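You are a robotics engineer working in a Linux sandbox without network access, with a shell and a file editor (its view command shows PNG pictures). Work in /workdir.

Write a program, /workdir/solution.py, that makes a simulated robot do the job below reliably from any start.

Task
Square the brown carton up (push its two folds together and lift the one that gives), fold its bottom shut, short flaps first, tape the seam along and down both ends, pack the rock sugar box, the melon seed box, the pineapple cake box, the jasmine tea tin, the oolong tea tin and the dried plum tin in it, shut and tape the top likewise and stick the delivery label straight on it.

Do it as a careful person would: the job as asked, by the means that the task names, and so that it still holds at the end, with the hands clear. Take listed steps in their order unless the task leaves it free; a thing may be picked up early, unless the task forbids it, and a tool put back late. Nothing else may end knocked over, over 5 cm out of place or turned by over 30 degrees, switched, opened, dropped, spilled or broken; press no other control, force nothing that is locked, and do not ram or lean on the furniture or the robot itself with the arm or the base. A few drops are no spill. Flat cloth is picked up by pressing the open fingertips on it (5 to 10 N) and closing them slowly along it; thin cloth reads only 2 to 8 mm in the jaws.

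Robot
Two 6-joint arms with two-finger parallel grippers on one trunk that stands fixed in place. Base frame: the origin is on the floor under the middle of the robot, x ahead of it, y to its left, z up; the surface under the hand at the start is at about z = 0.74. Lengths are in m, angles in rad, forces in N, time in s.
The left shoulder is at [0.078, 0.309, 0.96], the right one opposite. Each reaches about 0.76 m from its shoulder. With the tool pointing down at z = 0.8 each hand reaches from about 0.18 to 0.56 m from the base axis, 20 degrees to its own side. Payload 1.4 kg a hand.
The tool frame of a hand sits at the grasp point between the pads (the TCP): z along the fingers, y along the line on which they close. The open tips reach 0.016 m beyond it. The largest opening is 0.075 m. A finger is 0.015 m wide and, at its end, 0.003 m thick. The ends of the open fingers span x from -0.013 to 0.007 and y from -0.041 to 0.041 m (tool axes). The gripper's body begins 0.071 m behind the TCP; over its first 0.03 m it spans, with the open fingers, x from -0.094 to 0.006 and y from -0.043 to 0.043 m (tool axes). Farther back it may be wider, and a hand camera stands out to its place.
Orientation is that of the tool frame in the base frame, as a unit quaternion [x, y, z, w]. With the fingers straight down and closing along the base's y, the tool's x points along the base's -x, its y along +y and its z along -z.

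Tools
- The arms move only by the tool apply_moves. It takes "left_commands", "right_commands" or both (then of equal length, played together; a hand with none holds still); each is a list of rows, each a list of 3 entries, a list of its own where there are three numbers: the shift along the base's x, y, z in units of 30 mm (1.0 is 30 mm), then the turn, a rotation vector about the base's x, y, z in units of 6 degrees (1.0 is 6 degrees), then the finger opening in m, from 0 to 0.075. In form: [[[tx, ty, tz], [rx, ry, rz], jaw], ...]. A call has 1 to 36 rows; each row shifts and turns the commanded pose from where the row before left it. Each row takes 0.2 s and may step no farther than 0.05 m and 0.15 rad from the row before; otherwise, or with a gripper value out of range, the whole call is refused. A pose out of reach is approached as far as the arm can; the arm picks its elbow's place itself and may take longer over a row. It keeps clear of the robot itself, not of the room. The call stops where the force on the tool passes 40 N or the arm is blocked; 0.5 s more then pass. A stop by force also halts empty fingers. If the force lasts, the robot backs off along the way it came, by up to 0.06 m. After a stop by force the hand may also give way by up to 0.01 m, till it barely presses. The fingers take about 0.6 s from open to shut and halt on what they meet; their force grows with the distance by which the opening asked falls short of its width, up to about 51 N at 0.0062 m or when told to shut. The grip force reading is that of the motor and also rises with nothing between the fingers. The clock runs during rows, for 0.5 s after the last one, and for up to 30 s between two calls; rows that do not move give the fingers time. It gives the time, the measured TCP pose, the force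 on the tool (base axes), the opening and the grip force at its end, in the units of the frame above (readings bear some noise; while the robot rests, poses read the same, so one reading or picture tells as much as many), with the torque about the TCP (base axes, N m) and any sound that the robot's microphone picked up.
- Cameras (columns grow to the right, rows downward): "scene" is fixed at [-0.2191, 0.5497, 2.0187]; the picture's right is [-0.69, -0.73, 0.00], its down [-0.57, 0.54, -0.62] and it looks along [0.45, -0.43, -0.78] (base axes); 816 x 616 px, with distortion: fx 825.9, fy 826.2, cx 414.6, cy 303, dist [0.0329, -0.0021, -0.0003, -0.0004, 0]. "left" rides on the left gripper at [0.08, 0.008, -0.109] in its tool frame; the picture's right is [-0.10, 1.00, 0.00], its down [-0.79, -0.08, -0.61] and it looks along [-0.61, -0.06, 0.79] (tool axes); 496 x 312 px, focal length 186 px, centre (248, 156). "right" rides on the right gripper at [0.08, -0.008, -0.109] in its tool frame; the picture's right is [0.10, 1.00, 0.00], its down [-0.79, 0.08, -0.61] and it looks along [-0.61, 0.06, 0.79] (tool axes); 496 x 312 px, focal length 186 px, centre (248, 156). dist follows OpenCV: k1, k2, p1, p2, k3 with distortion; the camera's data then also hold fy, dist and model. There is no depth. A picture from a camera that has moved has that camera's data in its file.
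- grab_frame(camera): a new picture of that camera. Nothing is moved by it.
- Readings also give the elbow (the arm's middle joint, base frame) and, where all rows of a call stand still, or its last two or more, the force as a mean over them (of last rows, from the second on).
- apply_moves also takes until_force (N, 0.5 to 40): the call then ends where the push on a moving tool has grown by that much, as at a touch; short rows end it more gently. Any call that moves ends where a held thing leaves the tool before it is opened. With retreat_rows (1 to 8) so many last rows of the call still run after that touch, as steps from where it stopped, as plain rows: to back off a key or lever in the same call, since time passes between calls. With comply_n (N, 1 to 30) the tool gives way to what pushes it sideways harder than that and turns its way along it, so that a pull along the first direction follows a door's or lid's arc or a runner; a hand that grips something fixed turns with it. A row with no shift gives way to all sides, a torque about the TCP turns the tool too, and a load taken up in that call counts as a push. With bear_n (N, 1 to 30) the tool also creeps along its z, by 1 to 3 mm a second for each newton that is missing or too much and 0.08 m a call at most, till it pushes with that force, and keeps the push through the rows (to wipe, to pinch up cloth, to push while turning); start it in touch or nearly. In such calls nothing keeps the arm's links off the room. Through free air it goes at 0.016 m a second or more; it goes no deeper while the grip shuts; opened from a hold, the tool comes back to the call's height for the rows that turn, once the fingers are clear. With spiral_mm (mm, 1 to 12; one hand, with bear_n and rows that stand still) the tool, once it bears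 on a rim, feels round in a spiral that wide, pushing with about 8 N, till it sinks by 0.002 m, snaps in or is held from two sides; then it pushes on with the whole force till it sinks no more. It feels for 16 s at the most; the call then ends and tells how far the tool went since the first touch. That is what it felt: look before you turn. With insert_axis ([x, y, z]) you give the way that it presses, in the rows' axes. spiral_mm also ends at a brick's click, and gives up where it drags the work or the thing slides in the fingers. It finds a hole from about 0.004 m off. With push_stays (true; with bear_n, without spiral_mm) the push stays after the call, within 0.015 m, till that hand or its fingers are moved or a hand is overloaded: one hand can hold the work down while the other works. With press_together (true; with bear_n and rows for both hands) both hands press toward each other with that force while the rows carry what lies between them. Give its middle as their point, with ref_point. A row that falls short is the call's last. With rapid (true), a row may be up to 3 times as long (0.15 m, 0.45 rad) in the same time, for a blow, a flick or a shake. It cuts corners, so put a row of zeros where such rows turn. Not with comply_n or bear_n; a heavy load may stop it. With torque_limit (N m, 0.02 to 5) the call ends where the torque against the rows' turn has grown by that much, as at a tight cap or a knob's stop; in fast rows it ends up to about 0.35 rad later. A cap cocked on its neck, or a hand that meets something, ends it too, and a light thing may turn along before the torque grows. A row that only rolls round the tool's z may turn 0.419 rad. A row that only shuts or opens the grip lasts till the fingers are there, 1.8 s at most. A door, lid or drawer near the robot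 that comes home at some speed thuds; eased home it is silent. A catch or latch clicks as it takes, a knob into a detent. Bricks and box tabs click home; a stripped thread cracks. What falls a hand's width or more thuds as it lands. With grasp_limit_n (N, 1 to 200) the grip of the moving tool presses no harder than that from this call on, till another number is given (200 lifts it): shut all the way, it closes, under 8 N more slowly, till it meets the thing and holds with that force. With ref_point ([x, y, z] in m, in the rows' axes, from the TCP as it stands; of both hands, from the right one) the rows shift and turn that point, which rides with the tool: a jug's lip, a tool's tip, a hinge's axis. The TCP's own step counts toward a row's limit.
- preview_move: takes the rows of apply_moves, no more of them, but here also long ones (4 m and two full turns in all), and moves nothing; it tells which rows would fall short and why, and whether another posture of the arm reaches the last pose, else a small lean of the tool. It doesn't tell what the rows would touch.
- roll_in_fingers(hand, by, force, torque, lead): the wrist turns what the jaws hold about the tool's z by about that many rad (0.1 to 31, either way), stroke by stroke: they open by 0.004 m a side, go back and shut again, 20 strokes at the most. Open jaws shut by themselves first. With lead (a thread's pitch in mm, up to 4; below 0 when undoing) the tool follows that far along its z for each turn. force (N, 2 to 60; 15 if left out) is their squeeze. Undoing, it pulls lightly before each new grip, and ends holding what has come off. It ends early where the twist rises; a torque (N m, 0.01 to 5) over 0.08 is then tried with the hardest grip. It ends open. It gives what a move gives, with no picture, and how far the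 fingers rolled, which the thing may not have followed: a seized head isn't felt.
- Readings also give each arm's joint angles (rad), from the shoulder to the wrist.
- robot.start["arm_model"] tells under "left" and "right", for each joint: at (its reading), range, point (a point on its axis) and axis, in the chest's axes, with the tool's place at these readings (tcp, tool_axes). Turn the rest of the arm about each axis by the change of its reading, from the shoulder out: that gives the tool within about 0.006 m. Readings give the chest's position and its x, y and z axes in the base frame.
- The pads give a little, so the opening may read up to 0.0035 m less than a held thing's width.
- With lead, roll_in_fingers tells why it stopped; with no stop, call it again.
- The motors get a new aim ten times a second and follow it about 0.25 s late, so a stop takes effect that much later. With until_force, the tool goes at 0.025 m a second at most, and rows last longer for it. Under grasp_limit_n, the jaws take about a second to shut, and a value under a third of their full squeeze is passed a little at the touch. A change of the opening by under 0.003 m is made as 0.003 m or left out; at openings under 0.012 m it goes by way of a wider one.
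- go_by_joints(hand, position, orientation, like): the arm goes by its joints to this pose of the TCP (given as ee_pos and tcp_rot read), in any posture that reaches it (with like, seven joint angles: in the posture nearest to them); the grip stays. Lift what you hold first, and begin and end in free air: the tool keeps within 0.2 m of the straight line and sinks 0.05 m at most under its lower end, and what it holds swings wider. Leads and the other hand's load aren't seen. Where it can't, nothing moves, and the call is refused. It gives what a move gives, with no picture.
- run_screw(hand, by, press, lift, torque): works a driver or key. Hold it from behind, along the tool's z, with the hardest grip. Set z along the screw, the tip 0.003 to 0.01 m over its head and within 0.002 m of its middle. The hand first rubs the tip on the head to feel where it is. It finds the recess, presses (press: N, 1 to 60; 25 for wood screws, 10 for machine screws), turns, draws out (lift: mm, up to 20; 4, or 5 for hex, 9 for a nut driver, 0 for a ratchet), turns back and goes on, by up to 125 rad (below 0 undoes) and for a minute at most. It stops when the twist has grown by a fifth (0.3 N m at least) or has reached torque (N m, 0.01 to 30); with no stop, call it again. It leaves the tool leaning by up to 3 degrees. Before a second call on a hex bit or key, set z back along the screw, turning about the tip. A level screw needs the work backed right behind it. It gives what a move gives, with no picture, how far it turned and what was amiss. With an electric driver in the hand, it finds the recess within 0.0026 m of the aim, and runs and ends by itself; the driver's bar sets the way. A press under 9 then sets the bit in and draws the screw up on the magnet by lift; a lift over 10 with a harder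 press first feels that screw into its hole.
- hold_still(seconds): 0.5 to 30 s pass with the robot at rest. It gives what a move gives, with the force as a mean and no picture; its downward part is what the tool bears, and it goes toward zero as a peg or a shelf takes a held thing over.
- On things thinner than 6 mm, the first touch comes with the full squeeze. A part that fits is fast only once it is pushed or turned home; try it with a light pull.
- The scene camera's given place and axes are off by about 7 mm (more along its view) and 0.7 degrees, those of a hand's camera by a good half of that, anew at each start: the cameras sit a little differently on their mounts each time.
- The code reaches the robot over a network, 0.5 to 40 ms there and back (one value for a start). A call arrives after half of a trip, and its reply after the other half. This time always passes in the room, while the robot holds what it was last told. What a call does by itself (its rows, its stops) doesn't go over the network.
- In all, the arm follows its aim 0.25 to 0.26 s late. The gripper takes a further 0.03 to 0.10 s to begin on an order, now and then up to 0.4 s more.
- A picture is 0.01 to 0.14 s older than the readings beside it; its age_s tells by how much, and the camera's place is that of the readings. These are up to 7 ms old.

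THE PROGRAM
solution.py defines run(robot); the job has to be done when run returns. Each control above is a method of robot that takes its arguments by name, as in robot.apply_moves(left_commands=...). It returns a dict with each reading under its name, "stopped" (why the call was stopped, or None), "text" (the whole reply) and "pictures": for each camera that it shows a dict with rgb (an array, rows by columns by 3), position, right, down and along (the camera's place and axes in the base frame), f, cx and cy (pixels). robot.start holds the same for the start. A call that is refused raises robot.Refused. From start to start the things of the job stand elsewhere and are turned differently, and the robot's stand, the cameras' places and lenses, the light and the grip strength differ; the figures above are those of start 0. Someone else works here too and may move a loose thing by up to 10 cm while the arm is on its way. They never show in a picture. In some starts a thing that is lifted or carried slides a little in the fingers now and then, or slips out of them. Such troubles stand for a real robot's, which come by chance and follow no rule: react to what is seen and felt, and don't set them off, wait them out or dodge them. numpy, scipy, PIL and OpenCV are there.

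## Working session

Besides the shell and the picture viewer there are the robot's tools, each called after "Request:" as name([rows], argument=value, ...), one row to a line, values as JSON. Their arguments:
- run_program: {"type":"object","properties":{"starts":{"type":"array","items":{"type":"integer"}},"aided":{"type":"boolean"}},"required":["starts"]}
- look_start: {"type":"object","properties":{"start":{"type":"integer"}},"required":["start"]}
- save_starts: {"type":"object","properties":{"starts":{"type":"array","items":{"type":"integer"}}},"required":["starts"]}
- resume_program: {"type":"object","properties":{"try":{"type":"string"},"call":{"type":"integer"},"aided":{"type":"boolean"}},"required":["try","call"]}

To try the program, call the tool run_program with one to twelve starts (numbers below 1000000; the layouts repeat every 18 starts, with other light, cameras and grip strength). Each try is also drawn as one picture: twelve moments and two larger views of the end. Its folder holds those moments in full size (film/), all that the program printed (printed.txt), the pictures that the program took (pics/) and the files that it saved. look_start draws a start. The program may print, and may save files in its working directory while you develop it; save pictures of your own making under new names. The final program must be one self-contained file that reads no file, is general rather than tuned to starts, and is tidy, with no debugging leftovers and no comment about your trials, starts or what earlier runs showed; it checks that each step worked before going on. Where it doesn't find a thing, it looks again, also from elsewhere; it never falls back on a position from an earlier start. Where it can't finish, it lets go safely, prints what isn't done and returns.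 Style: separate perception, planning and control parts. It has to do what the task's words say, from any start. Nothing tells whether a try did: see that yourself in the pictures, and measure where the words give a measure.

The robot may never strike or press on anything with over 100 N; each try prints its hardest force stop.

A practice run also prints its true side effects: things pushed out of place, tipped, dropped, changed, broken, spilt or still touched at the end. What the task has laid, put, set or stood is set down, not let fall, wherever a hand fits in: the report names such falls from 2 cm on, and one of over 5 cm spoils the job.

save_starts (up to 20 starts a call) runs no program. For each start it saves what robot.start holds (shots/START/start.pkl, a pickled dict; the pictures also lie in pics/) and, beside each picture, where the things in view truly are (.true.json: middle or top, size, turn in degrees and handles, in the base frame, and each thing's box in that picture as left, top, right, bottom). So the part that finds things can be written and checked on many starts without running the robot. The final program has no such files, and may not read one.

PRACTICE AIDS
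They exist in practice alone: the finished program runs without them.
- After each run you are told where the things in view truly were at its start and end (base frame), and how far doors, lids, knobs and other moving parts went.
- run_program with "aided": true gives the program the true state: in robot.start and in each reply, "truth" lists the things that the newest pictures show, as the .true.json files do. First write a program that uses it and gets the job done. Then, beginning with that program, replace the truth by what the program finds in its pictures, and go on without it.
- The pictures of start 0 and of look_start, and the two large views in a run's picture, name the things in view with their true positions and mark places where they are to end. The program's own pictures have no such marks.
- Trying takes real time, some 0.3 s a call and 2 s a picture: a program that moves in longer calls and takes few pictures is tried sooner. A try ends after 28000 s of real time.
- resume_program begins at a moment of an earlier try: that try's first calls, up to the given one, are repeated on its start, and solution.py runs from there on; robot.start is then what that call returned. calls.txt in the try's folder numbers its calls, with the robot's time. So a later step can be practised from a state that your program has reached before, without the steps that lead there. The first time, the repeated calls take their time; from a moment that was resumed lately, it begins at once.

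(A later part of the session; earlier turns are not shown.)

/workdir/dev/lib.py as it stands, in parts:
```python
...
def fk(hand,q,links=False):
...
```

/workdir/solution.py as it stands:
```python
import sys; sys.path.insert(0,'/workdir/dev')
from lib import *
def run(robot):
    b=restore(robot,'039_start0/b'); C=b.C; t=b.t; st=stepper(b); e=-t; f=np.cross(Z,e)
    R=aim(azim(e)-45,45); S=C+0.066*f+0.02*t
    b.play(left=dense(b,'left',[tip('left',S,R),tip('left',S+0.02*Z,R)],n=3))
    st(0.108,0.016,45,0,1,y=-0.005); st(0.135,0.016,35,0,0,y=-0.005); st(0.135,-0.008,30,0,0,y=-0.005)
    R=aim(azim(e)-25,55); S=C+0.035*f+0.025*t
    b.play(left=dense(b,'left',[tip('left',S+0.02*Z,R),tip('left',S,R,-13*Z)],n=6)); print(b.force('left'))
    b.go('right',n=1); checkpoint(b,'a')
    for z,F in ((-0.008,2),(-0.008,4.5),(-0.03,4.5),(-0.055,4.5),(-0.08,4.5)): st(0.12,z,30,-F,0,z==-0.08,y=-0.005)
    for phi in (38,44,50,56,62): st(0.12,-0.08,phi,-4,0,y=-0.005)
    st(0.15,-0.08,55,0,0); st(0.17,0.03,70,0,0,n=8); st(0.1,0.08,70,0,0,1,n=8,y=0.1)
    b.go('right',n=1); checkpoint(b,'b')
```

View /workdir/v/a.png

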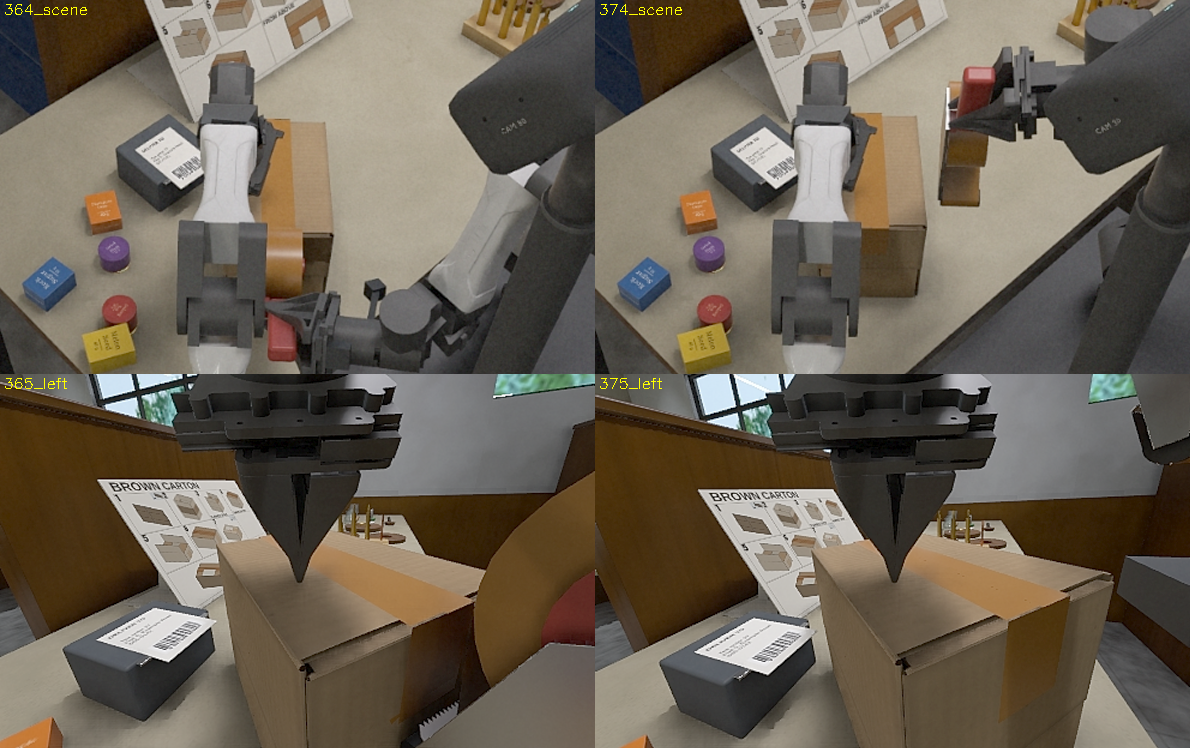

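```bash
cd /workdir
mkdir -p src; cat > src/a_geometry.py <<'E'
"""Set up a carton, tape its bottom, pack six goods, tape its top and label it.

The file has five parts: geometry, models (arm and things), perception, planning and control,
followed by the steps of the job. Lengths are in metres, forces in newtons and angles in degrees,
except joint angles and rotation vectors, which are in radians.
"""
import heapq
import itertools
import math
from dataclasses import dataclass, field, replace

import cv2
import numpy as np
from scipy.spatial.transform import Rotation

# ======================================================================================
# Geometry
# ======================================================================================

X, Y, Z = np.eye(3)
NONE = np.zeros(3)
TABLE = 0.74


def vec(*values):
    return np.array(values, float)


def norm(v):
    return float(np.linalg.norm(v))


def unit(v):
    return np.asarray(v, float) / norm(v)


def sin(degrees):
    return math.sin(math.radians(degrees))


def cos(degrees):
    return math.cos(math.radians(degrees))


def heading(degrees):
    """Level unit vector at this azimuth."""
    return vec(cos(degrees), sin(degrees), 0)


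def azimuth(v):
    return math.degrees(math.atan2(v[1], v[0]))


def wrap(degrees, period=360):
    return (degrees + period / 2) % period - period / 2


def at_height(p, z):
    return vec(p[0], p[1], z)


def from_rotvec(w):
    return cv2.Rodrigues(np.asarray(w, float))[0]


def to_rotvec(R):
    return Rotation.from_matrix(R).as_rotvec()


def turn(axis, degrees):
    return from_rotvec(unit(axis) * math.radians(degrees))


def frame(z, y):
    """Rotation whose z is given and whose y is as near as can be to the given one."""
    z = unit(z)
    y = unit(y - z * np.dot(y, z))
    return np.column_stack([np.cross(y, z), y, z])


def aim(toward, pitch, roll=0):
    """Tool frame with the fingers toward an azimuth, pitched below the level, closing level."""
    return frame(cos(pitch) * heading(toward) - sin(pitch) * Z, heading(toward + 90)) @ turn(Z, roll)


@dataclass
class Block:
    """An oriented box: middle, half sizes and axes."""
    middle: np.ndarray
    half: np.ndarray
    axes: np.ndarray

    def distance(self, points):
        d = np.abs((points - self.middle) @ self.axes) - self.half
        return np.linalg.norm(np.maximum(d, 0), axis=-1) + np.minimum(d.max(axis=-1), 0)

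    def corners(self):
        signs = np.array(list(itertools.product((-1, 1), repeat=3)))
        return self.middle + (signs * self.half) @ self.axes.T


def standing_block(place, size, yaw=0.0, foot=TABLE):
    return Block(at_height(place, foot + size[2] / 2), np.asarray(size, float) / 2, turn(Z, yaw))


E
cat > src/b_arm.py <<'E'
# ======================================================================================
# Models: the arms
# ======================================================================================

LEFT, RIGHT = 'left', 'right'
SIDE = {LEFT: 1, RIGHT: -1}
OTHER = {LEFT: RIGHT, RIGHT: LEFT}
OPEN = 0.075
TIP = vec(-0.003, 0, 0.016)                 # end of the fingers, in the tool frame
CAMERA = vec(0.08, 0, -0.109)
WRIST_TO_TCP = vec(0.044, 0, 0.1664)
UPPER_ARM, FOREARM, WRIST_LINK = 0.264, vec(0.245, 0, 0.06), 0.074
FLANGE = np.array([[0, 0, 1], [0, 1, 0], [-1, 0, 0.0]])
JOINT_MIN = vec(-2.583, -1.536, 0.035, -1.536, 0.17, -2.059)   # joint 5 is kept off its singular ends
JOINT_MAX = vec(3.019, 2.059, 3.054, 1.536, 2.97, 2.059)
STIFFNESS = vec(80, 80, 80, 10, 10, 10)     # N m per radian


def arm_base(hand):
    return vec(0.06, 0.3 * SIDE[hand], 0.96)


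def arm_chain(hand, q):
    """Joint places, joint axes, the axes of the forearm, and the pose of the tool."""
    s = SIDE[hand]
    A1 = from_rotvec(-s * q[0] * Z)
    A2 = A1 @ from_rotvec(q[1] * Y)
    A3 = A2 @ from_rotvec((q[2] - math.pi / 2) * Y)
    A4 = A3 @ from_rotvec(q[3] * Y)
    A5 = A4 @ from_rotvec(s * (q[4] - math.pi / 2) * Z)
    R = A5 @ from_rotvec(-s * q[5] * X) @ FLANGE
    shoulder = arm_base(hand) + 0.02 * A1[:, 0]
    elbow = shoulder + UPPER_ARM * A2[:, 2]
    bend = elbow + A3 @ FOREARM
    wrist = bend + WRIST_LINK * A4[:, 0]
    places = np.array([arm_base(hand), shoulder, elbow, bend, wrist, wrist])
    axes = np.array([-s * Z, A1[:, 1], A1[:, 1], A1[:, 1], s * A4[:, 2], -s * A5[:, 0]])
    return places, axes, A3, wrist + R @ WRIST_TO_TCP, R


def forward(hand, q):
    return arm_chain(hand, q)[3:]


def inverse(hand, p, R):
    """Joint angles for a tool pose, and the room left to the nearest limit (below 0: out of reach)."""
    s = SIDE[hand]
    w = p - R @ WRIST_TO_TCP - arm_base(hand)
    swing = math.atan2(w[1], w[0])
    A = from_rotvec(swing * Z)
    z = A.T @ R[:, 2]
    yaw = math.asin(min(1, max(-1, z[1])))
    pitch = math.atan2(-z[2], z[0])
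    if pitch < -math.pi / 2:
        pitch += 2 * math.pi
    out = math.hypot(w[0], w[1]) - 0.02 - WRIST_LINK * math.cos(pitch)
    up = w[2] + WRIST_LINK * math.sin(pitch)
    span, lower = math.hypot(out, up), math.hypot(FOREARM[0], FOREARM[2])
    fold = math.acos(min(1, max(-1, (span ** 2 - UPPER_ARM ** 2 - lower ** 2) / (2 * UPPER_ARM * lower))))
    q2 = math.atan2(out, up) - math.atan2(lower * math.sin(fold), UPPER_ARM + lower * math.cos(fold))
    q3 = fold + math.atan2(FOREARM[2], FOREARM[0])
    B = (A @ from_rotvec(pitch * Y) @ from_rotvec(yaw * Z)).T @ R @ FLANGE.T
    q = vec(-s * swing, q2, q3, pitch - q2 - q3 + math.pi / 2, math.pi / 2 + s * yaw,
            -s * math.atan2(B[2, 1], B[1, 1]))
    return q, min((q - JOINT_MIN).min(), (JOINT_MAX - q).min(), 10 * (UPPER_ARM + lower - span))


def joint_torques(hand, q, force, point, torque=NONE):
    """What the joints must give for the tool to exert a force at a point, and a torque."""
    places, axes = arm_chain(hand, q)[:2]
    return np.einsum('ij,ij->i', axes, np.cross(point - places, force) + torque)


FINGER_BALLS = np.array([[-0.003, 0.001, 0.012, 0.004], [-0.005, 0.003, -0.002, 0.007],
                         [-0.009, 0.006, -0.02, 0.011], [-0.016, 0.009, -0.04, 0.016],
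                         [-0.012, 0.014, -0.062, 0.018], [-0.04, 0.014, -0.062, 0.018]])
PALM_BALLS = np.array([[x, y, -0.088, 0.021] for x in (-0.076, -0.044, -0.012) for y in (-0.025, 0, 0.025)]
                      + [[-0.044, 0, -0.125, 0.036], [*CAMERA, 0.019], [0.045, 0, -0.125, 0.012],
                         [0.015, 0, -0.135, 0.012]])


def hand_balls(jaw):
    """The gripper as balls (x, y, z, radius) in the tool frame; the first twelve are the fingers."""
    finger = FINGER_BALLS + vec(0, jaw / 2, 0, 0)
    return np.vstack([finger, finger * vec(1, -1, 1, 1), PALM_BALLS])


def arm_balls(hand, q, jaw, load=None):
    """The gripper, what it holds and the links of an arm as balls in the base frame."""
    (base, shoulder, elbow, bend, wrist, _), axes, forearm, p, R = arm_chain(hand, q)
    tool = hand_balls(jaw) if load is None else np.vstack([hand_balls(jaw), load.balls])
    root = elbow + FOREARM[2] * forearm[:, 2]
    links = [[*wrist, 0.04], [*(wrist + 0.058 * SIDE[hand] * axes[4]), 0.04], [*bend, 0.045]]
    links += [[*(root + (bend - root) * t), 0.038] for t in (0.8, 0.6, 0.4, 0.2)] + [[*(root + elbow) / 2, 0.06]]
    links += [[*(shoulder + (elbow - shoulder) * t), 0.045] for t in (0.75, 0.5, 0.25)] + [[*shoulder, 0.06]]
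    return np.vstack([np.column_stack([p + tool[:, :3] @ R.T, tool[:, 3]]), links])


@dataclass
class Load:
    """What a hand holds: its weight, centre of mass and balls, in the tool frame."""
    weight: float
    centre: np.ndarray
    balls: np.ndarray


@dataclass
class Waypoint:
    """Where the tool is to be, and the force (at a point) and torque that it is to exert there."""
    p: np.ndarray
    R: np.ndarray
    jaw: float = 0.0
    force: np.ndarray = field(default_factory=NONE.copy)
    point: np.ndarray = None
    torque: np.ndarray = field(default_factory=NONE.copy)

    def shifted(self, by, **changes):
        point = None if self.point is None else self.point + by
        return replace(self, p=self.p + by, point=point, **changes)

    def turned(self, Q, pivot, **changes):
        point = None if self.point is None else pivot + Q @ (self.point - pivot)
        return replace(self, p=pivot + Q @ (self.p - pivot), R=Q @ self.R, point=point, **changes)

    def joints(self, hand, load=None):
        """The joint aims that make the soft arm hold this waypoint, and the room left to their limits."""
        q, room = inverse(hand, self.p, self.R)
        torques = joint_torques(hand, q, self.force, self.p if self.point is None else self.point, self.torque)
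        if load is not None:
            torques += joint_torques(hand, q, load.weight * Z, self.p + self.R @ load.centre)
        q = q + torques / STIFFNESS
        return q, min(room, (q - JOINT_MIN).min(), (JOINT_MAX - q).min())


def fingertip(point, R, force=NONE, jaw=0.0):
    """Waypoint that has the end of the fingers at a point."""
    return Waypoint(point - R @ TIP, R, jaw, force, point)


E
cat > src/e_travel.py <<'E'
# ======================================================================================
# Planning: free ways
# ======================================================================================

ROBOT_BODY = [standing_block(vec(-0.03, 0), (0.3, 0.8, 0.9), foot=0),
              standing_block(vec(-0.05, 0), (0.2, 0.2, 1.9), foot=0)]
PARKED = {hand: vec(-0.55, -0.35, 1.55, 1.3, math.pi / 2, 0) for hand in SIDE}
TRAVEL_MARGIN = 0.03


class Trouble(Exception):
    """A step didn't go as it should."""


class Space:
    """What one arm has to keep clear of."""

    def __init__(self, hand, blocks, others=None, load=None):
        self.hand, self.others, self.load = hand, others, load
        blocks = list(blocks) + ROBOT_BODY
        self.middles = np.array([b.middle for b in blocks])
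        self.halves = np.array([b.half for b in blocks])
        self.axes = np.array([b.axes for b in blocks])

    def clearance(self, q, jaw, fingers=True):
        """Least distance of the arm from anything; the fingers may be left out where they are to touch."""
        balls = arm_balls(self.hand, q, jaw, self.load)[0 if fingers else 12:-4]
        points, radii = balls[:, :3], balls[:, 3]
        d = np.abs((points[None] - self.middles[:, None]) @ self.axes) - self.halves[:, None]
        gaps = np.linalg.norm(np.maximum(d, 0), axis=-1) + np.minimum(d.max(axis=-1), 0)
        least = min((gaps - radii).min(), (points[:, 2] - radii).min() - TABLE)
        if self.others is not None:
            apart = np.linalg.norm(points[:, None] - self.others[:, :3], axis=-1)
            least = min(least, (apart - radii[:, None] - self.others[:, 3]).min())
        return least


def plan_travel(space, start, goal, jaw):
    """Joint postures from start to goal, with clear straight joint moves between them."""
    hand = space.hand
    ends = [(q, space.clearance(q, jaw) - 0.003) for q in (start, goal)]

    def is_clear(q):
        needed = min(TRAVEL_MARGIN, *(c + 0.04 * np.abs(q - end).max() for end, c in ends))
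        return space.clearance(q, jaw) >= needed

    def is_free(a, b):
        steps = int(np.abs((b - a) * vec(1, 1, 1, 0.6, 0.6, 0.5)).max() / 0.025) + 2
        order = sorted(range(1, steps), key=lambda i: -(i & -i))
        return all(is_clear(a + (b - a) * i / steps) for i in order)

    if is_free(start, goal):
        return [start, goal]
    nodes = [start, goal, PARKED[hand]]
    for q in (start, goal):
        p, R = forward(hand, q)
        for back, up in ((0.04, 0), (0.08, 0), (0, 0.05), (0.04, 0.05), (0, 0.11), (0.08, 0.1), (0.04, 0.18)):
            via, room = inverse(hand, p - back * R[:, 2] + up * Z, R)
            if room > 0.02:
                nodes.append(via)
        nodes += [q - vec(0, lift, 0, 0, 0, 0) for lift in (0.15, 0.35, 0.7)]
    chance = np.random.default_rng(0)
    blocked, free = {(0, 1), (1, 0)}, set()
    for spread in (0.0, 0.2, 0.35, 0.6):
        for _ in range(40 if spread else 0):
            q = start + (goal - start) * chance.choice([0, 1, chance.random()]) + chance.normal(0, spread, 6)
            nodes.append(np.clip(q - vec(0, spread, 0, 0, 0, 0), JOINT_MIN + 0.2, JOINT_MAX - 0.2))
        nodes[2:] = [q for q in nodes[2:] if is_clear(q) and inverse(hand, *forward(hand, q))[1] > 0]
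        for _ in range(400):
            way = shortest_way(nodes, blocked)
            if way is None:
                break
            for a, b in zip(way, way[1:]):
                if (a, b) not in free and not is_free(nodes[a], nodes[b]):
                    blocked |= {(a, b), (b, a)}
                    break
                free.add((a, b))
            else:
                return [nodes[i] for i in way]
    raise Trouble(f'no free way for the {hand} arm')


def shortest_way(nodes, blocked):
    """Indices of the shortest chain from node 0 to node 1 that uses no blocked pair."""
    nodes = np.array(nodes)
    lengths = np.linalg.norm(nodes[:, None] - nodes, axis=-1) + 0.1
    queue, done = [(0.0, 0.0, [0])], set()
    while queue:
        _, cost, way = heapq.heappop(queue)
        last = way[-1]
        if last == 1:
            return way
        if last not in done:
            done.add(last)
            for i in range(len(nodes)):
                if i not in done and (last, i) not in blocked:
                    total = cost + lengths[last, i]
                    heapq.heappush(queue, (total + lengths[i, 1], total, way + [i]))
    return None


def merit(space, waypoints, fingers=False):
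    """How comfortable a chain of waypoints is, in joint room and clearance; below 0 it can't be done."""
    worst = 1.0
    for w in waypoints:
        worst = min(worst, w.joints(space.hand, space.load)[1] / 0.3)
        if worst < 0:
            break
        worst = min(worst, space.clearance(inverse(space.hand, w.p, w.R)[0], w.jaw, fingers) / 0.02)
    return worst


def best_of(options, score, what):
    """The option with the highest score; the first among equals."""
    top, best = max(((score(option), option) for option in options), key=lambda pair: pair[0])
    if top < 0:
        raise Trouble(f'no way to {what}')
    return best


E
cat > src/g_control.py <<'E'
# ======================================================================================
# Control
# ======================================================================================

class Slipped(Trouble):
    """A held thing has left the fingers."""


class Arms:
    """Moves the two arms through waypoints and keeps the newest readings."""

    def __init__(self, robot):
        self.robot = robot
        self.reply = robot.start
        self.load = {hand: None for hand in SIDE}
        self.command = {hand: (*self.pose(hand), self.width(hand)) for hand in SIDE}
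        self.sounds = []

    # ---- readings

    def pose(self, hand):
        return vec(*self.reply[hand + '_ee_pos']), Rotation.from_quat(self.reply[hand + '_tcp_rot']).as_matrix()

    def tip(self, hand):
        p, R = self.pose(hand)
        return p + R @ TIP

    def joints(self, hand):
        return np.delete(vec(*self.reply[hand + '_joint angles']), 2)

    def width(self, hand):
        return self.reply[hand + '_width']

    def force(self, hand):
        """The force that the tool exerts, beyond carrying its load."""
        felt = vec(*self.reply.get(hand + '_mean force', self.reply[hand + '_ft_force']))
        return -felt - (self.load[hand].weight * Z if self.load[hand] else 0)

    def balls(self, hand):
        return arm_balls(hand, self.joints(hand), self.width(hand), self.load[hand])

    def here(self, hand, **changes):
        return replace(Waypoint(*self.pose(hand), self.command[hand][2]), **changes)

    def heard(self, sound):
        """Whether this sound came since the last time of asking."""
        found = any(sound in line for line in self.sounds)
        self.sounds = [line for line in self.sounds if sound not in line]
        return found

    # ---- rows

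    def _call(self, method, **arguments):
        try:
            self.reply = getattr(self.robot, method)(**arguments)
        except self.robot.Refused as refusal:
            raise Trouble(f'move refused: {refusal}') from None
        self.sounds += [line for line in self.reply['text'].split('\n') if 'heard' in line]
        return self.reply

    def _play(self, paths):
        """Send commanded poses (p, R, jaw), one a row; the shorter path waits at its end."""
        length = max(map(len, paths.values()))
        paths = {hand: path + path[-1:] * (length - len(path)) for hand, path in paths.items()}
        for first in range(0, length, 36):
            commands = {}
            for hand, path in paths.items():
                part = [self.command[hand]] + path[first:first + 36]
                commands[hand + '_commands'] = [
                    [((b[0] - a[0]) / 0.03).tolist(), (np.degrees(to_rotvec(b[1] @ a[1].T)) / 6).tolist(),
                     float(np.clip(b[2], 0, OPEN))] for a, b in zip(part, part[1:])]
            reply = self._call('apply_moves', **commands)
            for hand, path in paths.items():
                self.command[hand] = path[min(first + 36, length) - 1]
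            if reply['stopped'] or 'out of reach' in reply['text']:
                for hand in SIDE if reply['stopped'] else paths:
                    self.command[hand] = (*self.pose(hand), self.command[hand][2])
                why = reply['stopped'] or 'a pose was out of reach'
                raise (Slipped if 'left the tool' in why else Trouble)(why.split(';')[0])

    def _command_for(self, hand, waypoint):
        q, room = waypoint.joints(hand, self.load[hand])
        if room < -0.08:
            raise Trouble(f'a pose is out of reach of the {hand} arm')
        return (*forward(hand, np.clip(q, JOINT_MIN + 0.01, JOINT_MAX - 0.01)), waypoint.jaw)

    @staticmethod
    def _rows_needed(a, b, speed):
        return max(norm(b[0] - a[0]) / min(0.2 * speed, 0.045),
                   norm(to_rotvec(b[1] @ a[1].T)) / min(0.8 * speed, 0.135))

    # ---- moves

    def follow(self, speed=0.1, rows=1, **chains):
        """Take one hand, or both in step, along straight lines through their waypoints."""
        last = dict(self.command)
        paths = {hand: [] for hand in chains}
        for i in range(max(map(len, chains.values()))):
            goals = {hand: self._command_for(hand, chain[min(i, len(chain) - 1)]) for hand, chain in chains.items()}
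            count = max(rows, *(math.ceil(self._rows_needed(last[hand], goals[hand], speed)) for hand in chains))
            for hand, (p, R, jaw) in goals.items():
                p0, R0, jaw0 = last[hand]
                w = to_rotvec(R @ R0.T)
                paths[hand] += [(p0 + (p - p0) * t, from_rotvec(w * t) @ R0, jaw)
                                for t in np.arange(1, count + 1) / count]
                last[hand] = (p, R, jaw)
        self._play(paths)

    def go(self, hand, *waypoints, speed=0.1, rows=1):
        self.follow(speed, rows, **{hand: waypoints})

    def by_joints(self, hand, postures, jaw, speed=0.22):
        """Move through joint postures, evenly in the joints between them."""
        path, last = [], self.command[hand]
        for a, b in zip(postures, postures[1:]):
            t = 0.0
            while t < 1:
                step = 1 - t
                while True:
                    command = self._command_for(hand, Waypoint(*forward(hand, a + (b - a) * (t + step)), jaw))
                    if self._rows_needed(last, command, speed) <= 1 or step < 1e-3:
                        break
                    step *= 0.8
                path.append(command)
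                last, t = command, t + step + 1e-9
        self._play({hand: path})

    def settle(self, hand, waypoint, tolerance=0.002):
        """In free air, take out what friction leaves of the error."""
        for _ in range(3):
            p, R = self.pose(hand)
            shift, spin = waypoint.p - p, to_rotvec(waypoint.R @ R.T)
            if norm(shift) < tolerance and norm(spin) < 0.02 or norm(shift) > 0.03 or norm(spin) > 0.13:
                return
            p0, R0, jaw = self.command[hand]
            self._play({hand: [(p0 + 0.8 * shift, from_rotvec(0.8 * spin) @ R0, jaw)]})

    def grip(self, hand, jaw, limit=None):
        """Open or shut the fingers where they are; returns the opening reached."""
        if limit is not None:
            self._call('apply_moves', grasp_limit_n=limit,
                       **{hand + '_commands': [[[0, 0, 0], [0, 0, 0], self.command[hand][2]]]})
        self._play({hand: [(*self.command[hand][:2], jaw)] * 3})
        return self.width(hand)

    def relax(self, *hands):
        """Stop pushing, without moving."""
        self.follow(0.15, 2, **{hand: [self.here(hand)] for hand in hands})

    def wait(self, seconds):
        self._call('hold_still', seconds=seconds)


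E
cat > dev/build.py <<'E'
import glob,sys
s=''.join(open(f).read() for f in sorted(glob.glob('/workdir/src/*.py'))).rstrip()+'\n'
open('/workdir/dev/full.py','w').write(s)
if 'final' in sys.argv: open('/workdir/solution.py','w').write(s)
E
python3 dev/build.py; cd dev; cat > t7.py <<'E'
import lib,time
from full import *
rng=np.random.default_rng(0)
for h in SIDE:
    for i in range(3):
        q=rng.uniform(vec(-1,0,0.5,-1,0.5,-1.5),vec(1,1,2,1,2.5,1.5)); p,R=forward(h,q); p2,R2=lib.fk(h,q)
        F=rng.normal(0,5,3); w=fingertip(p+R@TIP,R,F); a=forward(h,w.joints(h)[0])[0]
        try: b=lib.tip(h,p+R@TIP,R,F)[0]
        except ValueError: b=a
        print(norm(p-p2),norm(R-R2),norm(inverse(h,p,R)[0]-q),norm(a-b))
    print(forward(h,PARKED[h]))
sp=Space(LEFT,[standing_block(vec(0.42,-0.15),(0.22,0.15,0.25),-60)])
t=time.time(); [sp.clearance(PARKED[LEFT],0.075) for i in range(1000)]; print(time.time()-t)
a=inverse(LEFT,vec(0.3,0.1,0.8),aim(-30,80))[0]; b=inverse(LEFT,vec(0.54,-0.05,0.85),aim(-40,50))[0]
t=time.time(); print(np.round(plan_travel(sp,a,b,0.075),2),time.time()-t)
E
python3 t7.py
```

```text
2.220446049250313e-16 1.2724385894444387e-15 6.283185307179586 0.0
1.3877787807814457e-16 4.984908334910112e-16 1.231296898486158e-15 3.58783151576804e-08
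4.710277376051325e-16 4.184049547096553e-16 3.1908049232143108e-15 1.4224038589740658e-07
(array([0.2686, 0.4279, 1.1338]), array([[-0.683 , -0.5227,  0.5102],
       [-0.4187,  0.8525,  0.3128],
       [-0.5985,  0.    , -0.8011]]))
1.4946834900704541e-16 6.245004513516506e-16 1.159106867033638e-15 6.366606499053595e-08
3.3306690738754696e-16 3.379462171739212e-16 4.0067230741196543e-16 1.8364378165049348e-07
1.6711069443220838e-16 3.275275528903928e-16 5.551115123125783e-16 1.2672693219872818e-07
(array([ 0.2686, -0.4279,  1.1338]), array([[-0.683 ,  0.5227,  0.5102],
       [ 0.4187,  0.8525, -0.3128],
       [-0.5985,  0.    , -0.8011]]))
0.10392093658447266
[[ 0.69  0.39  2.11  0.47  1.6   0.16]
 [-0.55 -0.35  1.55  1.3   1.57  0.  ]
 [ 0.62  0.91  1.14  0.4   1.52 -0.06]] 0.05880570411682129
```

```bash
cd /workdir; ls; ls src dev runs | head -120
```

```text
dev
pics
runs
shots
solution.py
src
start0
v
dev:
__pycache__
build.py
full.py
k0.py
k1.py
lay.py
lib.py
mont.py
t1.py
t2.py
t3.py
t4.py
t5.py
t6.py
t7.py

runs:
002_start0
003_start3
004_start3
005_start3
006_start3
007_start3
008_start3
009_start3
010_start15
011_start15
012_start0
013_start0
014_start0
015_start0
016_start0
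017_start0
018_start0
019_start0
020_start0
021_start0
022_start0
023_start0
024_start0
025_start0
026_start0
027_start0
028_start0
029_start0
030_start0
031_start0
032_start0
033_start0
034_start0
035_start0
036_start0
037_start0
038_start0
039_start0
040_start0
041_start0
042_start0

src:
a_geometry.py
b_arm.py
e_travel.py
g_control.py
```

```bash
cd /workdir; cat src/a_geometry.py src/b_arm.py
```

```text
"""Set up a carton, tape its bottom, pack six goods, tape its top and label it.

The file has five parts: geometry, models (arm and things), perception, planning and control,
followed by the steps of the job. Lengths are in metres, forces in newtons and angles in degrees,
except joint angles and rotation vectors, which are in radians.
"""
import heapq
import itertools
import math
from dataclasses import dataclass, field, replace

import cv2
import numpy as np
from scipy.spatial.transform import Rotation

# ======================================================================================
# Geometry
# ======================================================================================

X, Y, Z = np.eye(3)
NONE = np.zeros(3)
TABLE = 0.74


def vec(*values):
    return np.array(values, float)


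def norm(v):
    return float(np.linalg.norm(v))


def unit(v):
    return np.asarray(v, float) / norm(v)


def sin(degrees):
    return math.sin(math.radians(degrees))


def cos(degrees):
    return math.cos(math.radians(degrees))


def heading(degrees):
    """Level unit vector at this azimuth."""
    return vec(cos(degrees), sin(degrees), 0)


def azimuth(v):
    return math.degrees(math.atan2(v[1], v[0]))


def wrap(degrees, period=360):
    return (degrees + period / 2) % period - period / 2


def at_height(p, z):
    return vec(p[0], p[1], z)


def from_rotvec(w):
    return cv2.Rodrigues(np.asarray(w, float))[0]


def to_rotvec(R):
    return Rotation.from_matrix(R).as_rotvec()


def turn(axis, degrees):
    return from_rotvec(unit(axis) * math.radians(degrees))


def frame(z, y):
    """Rotation whose z is given and whose y is as near as can be to the given one."""
    z = unit(z)
    y = unit(y - z * np.dot(y, z))
    return np.column_stack([np.cross(y, z), y, z])


def aim(toward, pitch, roll=0):
    """Tool frame with the fingers toward an azimuth, pitched below the level, closing level."""
    return frame(cos(pitch) * heading(toward) - sin(pitch) * Z, heading(toward + 90)) @ turn(Z, roll)


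@dataclass
class Block:
    """An oriented box: middle, half sizes and axes."""
    middle: np.ndarray
    half: np.ndarray
    axes: np.ndarray

    def distance(self, points):
        d = np.abs((points - self.middle) @ self.axes) - self.half
        return np.linalg.norm(np.maximum(d, 0), axis=-1) + np.minimum(d.max(axis=-1), 0)

    def corners(self):
        signs = np.array(list(itertools.product((-1, 1), repeat=3)))
        return self.middle + (signs * self.half) @ self.axes.T


def standing_block(place, size, yaw=0.0, foot=TABLE):
    return Block(at_height(place, foot + size[2] / 2), np.asarray(size, float) / 2, turn(Z, yaw))


# ======================================================================================
# Models: the arms
# ======================================================================================

LEFT, RIGHT = 'left', 'right'
SIDE = {LEFT: 1, RIGHT: -1}
OTHER = {LEFT: RIGHT, RIGHT: LEFT}
OPEN = 0.075
TIP = vec(-0.003, 0, 0.016)                 # end of the fingers, in the tool frame
CAMERA = vec(0.08, 0, -0.109)
WRIST_TO_TCP = vec(0.044, 0, 0.1664)
UPPER_ARM, FOREARM, WRIST_LINK = 0.264, vec(0.245, 0, 0.06), 0.074
FLANGE = np.array([[0, 0, 1], [0, 1, 0], [-1, 0, 0.0]])
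JOINT_MIN = vec(-2.583, -1.536, 0.035, -1.536, 0.17, -2.059)   # joint 5 is kept off its singular ends
JOINT_MAX = vec(3.019, 2.059, 3.054, 1.536, 2.97, 2.059)
STIFFNESS = vec(80, 80, 80, 10, 10, 10)     # N m per radian


def arm_base(hand):
    return vec(0.06, 0.3 * SIDE[hand], 0.96)


def arm_chain(hand, q):
    """Joint places, joint axes, the axes of the forearm, and the pose of the tool."""
    s = SIDE[hand]
    A1 = from_rotvec(-s * q[0] * Z)
    A2 = A1 @ from_rotvec(q[1] * Y)
    A3 = A2 @ from_rotvec((q[2] - math.pi / 2) * Y)
    A4 = A3 @ from_rotvec(q[3] * Y)
    A5 = A4 @ from_rotvec(s * (q[4] - math.pi / 2) * Z)
    R = A5 @ from_rotvec(-s * q[5] * X) @ FLANGE
    shoulder = arm_base(hand) + 0.02 * A1[:, 0]
    elbow = shoulder + UPPER_ARM * A2[:, 2]
    bend = elbow + A3 @ FOREARM
    wrist = bend + WRIST_LINK * A4[:, 0]
    places = np.array([arm_base(hand), shoulder, elbow, bend, wrist, wrist])
    axes = np.array([-s * Z, A1[:, 1], A1[:, 1], A1[:, 1], s * A4[:, 2], -s * A5[:, 0]])
    return places, axes, A3, wrist + R @ WRIST_TO_TCP, R


def forward(hand, q):
    return arm_chain(hand, q)[3:]


def inverse(hand, p, R):
    """Joint angles for a tool pose, and the room left to the nearest limit (below 0: out of reach)."""
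    s = SIDE[hand]
    w = p - R @ WRIST_TO_TCP - arm_base(hand)
    swing = math.atan2(w[1], w[0])
    A = from_rotvec(swing * Z)
    z = A.T @ R[:, 2]
    yaw = math.asin(min(1, max(-1, z[1])))
    pitch = math.atan2(-z[2], z[0])
    if pitch < -math.pi / 2:
        pitch += 2 * math.pi
    out = math.hypot(w[0], w[1]) - 0.02 - WRIST_LINK * math.cos(pitch)
    up = w[2] + WRIST_LINK * math.sin(pitch)
    span, lower = math.hypot(out, up), math.hypot(FOREARM[0], FOREARM[2])
    fold = math.acos(min(1, max(-1, (span ** 2 - UPPER_ARM ** 2 - lower ** 2) / (2 * UPPER_ARM * lower))))
    q2 = math.atan2(out, up) - math.atan2(lower * math.sin(fold), UPPER_ARM + lower * math.cos(fold))
    q3 = fold + math.atan2(FOREARM[2], FOREARM[0])
    B = (A @ from_rotvec(pitch * Y) @ from_rotvec(yaw * Z)).T @ R @ FLANGE.T
    q = vec(-s * swing, q2, q3, pitch - q2 - q3 + math.pi / 2, math.pi / 2 + s * yaw,
            -s * math.atan2(B[2, 1], B[1, 1]))
    return q, min((q - JOINT_MIN).min(), (JOINT_MAX - q).min(), 10 * (UPPER_ARM + lower - span))


def joint_torques(hand, q, force, point, torque=NONE):
    """What the joints must give for the tool to exert a force at a point, and a torque."""
    places, axes = arm_chain(hand, q)[:2]
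    return np.einsum('ij,ij->i', axes, np.cross(point - places, force) + torque)


FINGER_BALLS = np.array([[-0.003, 0.001, 0.012, 0.004], [-0.005, 0.003, -0.002, 0.007],
                         [-0.009, 0.006, -0.02, 0.011], [-0.016, 0.009, -0.04, 0.016],
                         [-0.012, 0.014, -0.062, 0.018], [-0.04, 0.014, -0.062, 0.018]])
PALM_BALLS = np.array([[x, y, -0.088, 0.021] for x in (-0.076, -0.044, -0.012) for y in (-0.025, 0, 0.025)]
                      + [[-0.044, 0, -0.125, 0.036], [*CAMERA, 0.019], [0.045, 0, -0.125, 0.012],
                         [0.015, 0, -0.135, 0.012]])


def hand_balls(jaw):
    """The gripper as balls (x, y, z, radius) in the tool frame; the first twelve are the fingers."""
    finger = FINGER_BALLS + vec(0, jaw / 2, 0, 0)
    return np.vstack([finger, finger * vec(1, -1, 1, 1), PALM_BALLS])


def arm_balls(hand, q, jaw, load=None):
    """The gripper, what it holds and the links of an arm as balls in the base frame."""
    (base, shoulder, elbow, bend, wrist, _), axes, forearm, p, R = arm_chain(hand, q)
    tool = hand_balls(jaw) if load is None else np.vstack([hand_balls(jaw), load.balls])
    root = elbow + FOREARM[2] * forearm[:, 2]
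    links = [[*wrist, 0.04], [*(wrist + 0.058 * SIDE[hand] * axes[4]), 0.04], [*bend, 0.045]]
    links += [[*(root + (bend - root) * t), 0.038] for t in (0.8, 0.6, 0.4, 0.2)] + [[*(root + elbow) / 2, 0.06]]
    links += [[*(shoulder + (elbow - shoulder) * t), 0.045] for t in (0.75, 0.5, 0.25)] + [[*shoulder, 0.06]]
    return np.vstack([np.column_stack([p + tool[:, :3] @ R.T, tool[:, 3]]), links])


@dataclass
class Load:
    """What a hand holds: its weight, centre of mass and balls, in the tool frame."""
    weight: float
    centre: np.ndarray
    balls: np.ndarray


@dataclass
class Waypoint:
    """Where the tool is to be, and the force (at a point) and torque that it is to exert there."""
    p: np.ndarray
    R: np.ndarray
    jaw: float = 0.0
    force: np.ndarray = field(default_factory=NONE.copy)
    point: np.ndarray = None
    torque: np.ndarray = field(default_factory=NONE.copy)

    def shifted(self, by, **changes):
        point = None if self.point is None else self.point + by
        return replace(self, p=self.p + by, point=point, **changes)

    def turned(self, Q, pivot, **changes):
        point = None if self.point is None else pivot + Q @ (self.point - pivot)
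        return replace(self, p=pivot + Q @ (self.p - pivot), R=Q @ self.R, point=point, **changes)

    def joints(self, hand, load=None):
        """The joint aims that make the soft arm hold this waypoint, and the room left to their limits."""
        q, room = inverse(hand, self.p, self.R)
        torques = joint_torques(hand, q, self.force, self.p if self.point is None else self.point, self.torque)
        if load is not None:
            torques += joint_torques(hand, q, load.weight * Z, self.p + self.R @ load.centre)
        q = q + torques / STIFFNESS
        return q, min(room, (q - JOINT_MIN).min(), (JOINT_MAX - q).min())


def fingertip(point, R, force=NONE, jaw=0.0):
    """Waypoint that has the end of the fingers at a point."""
    return Waypoint(point - R @ TIP, R, jaw, force, point)
```

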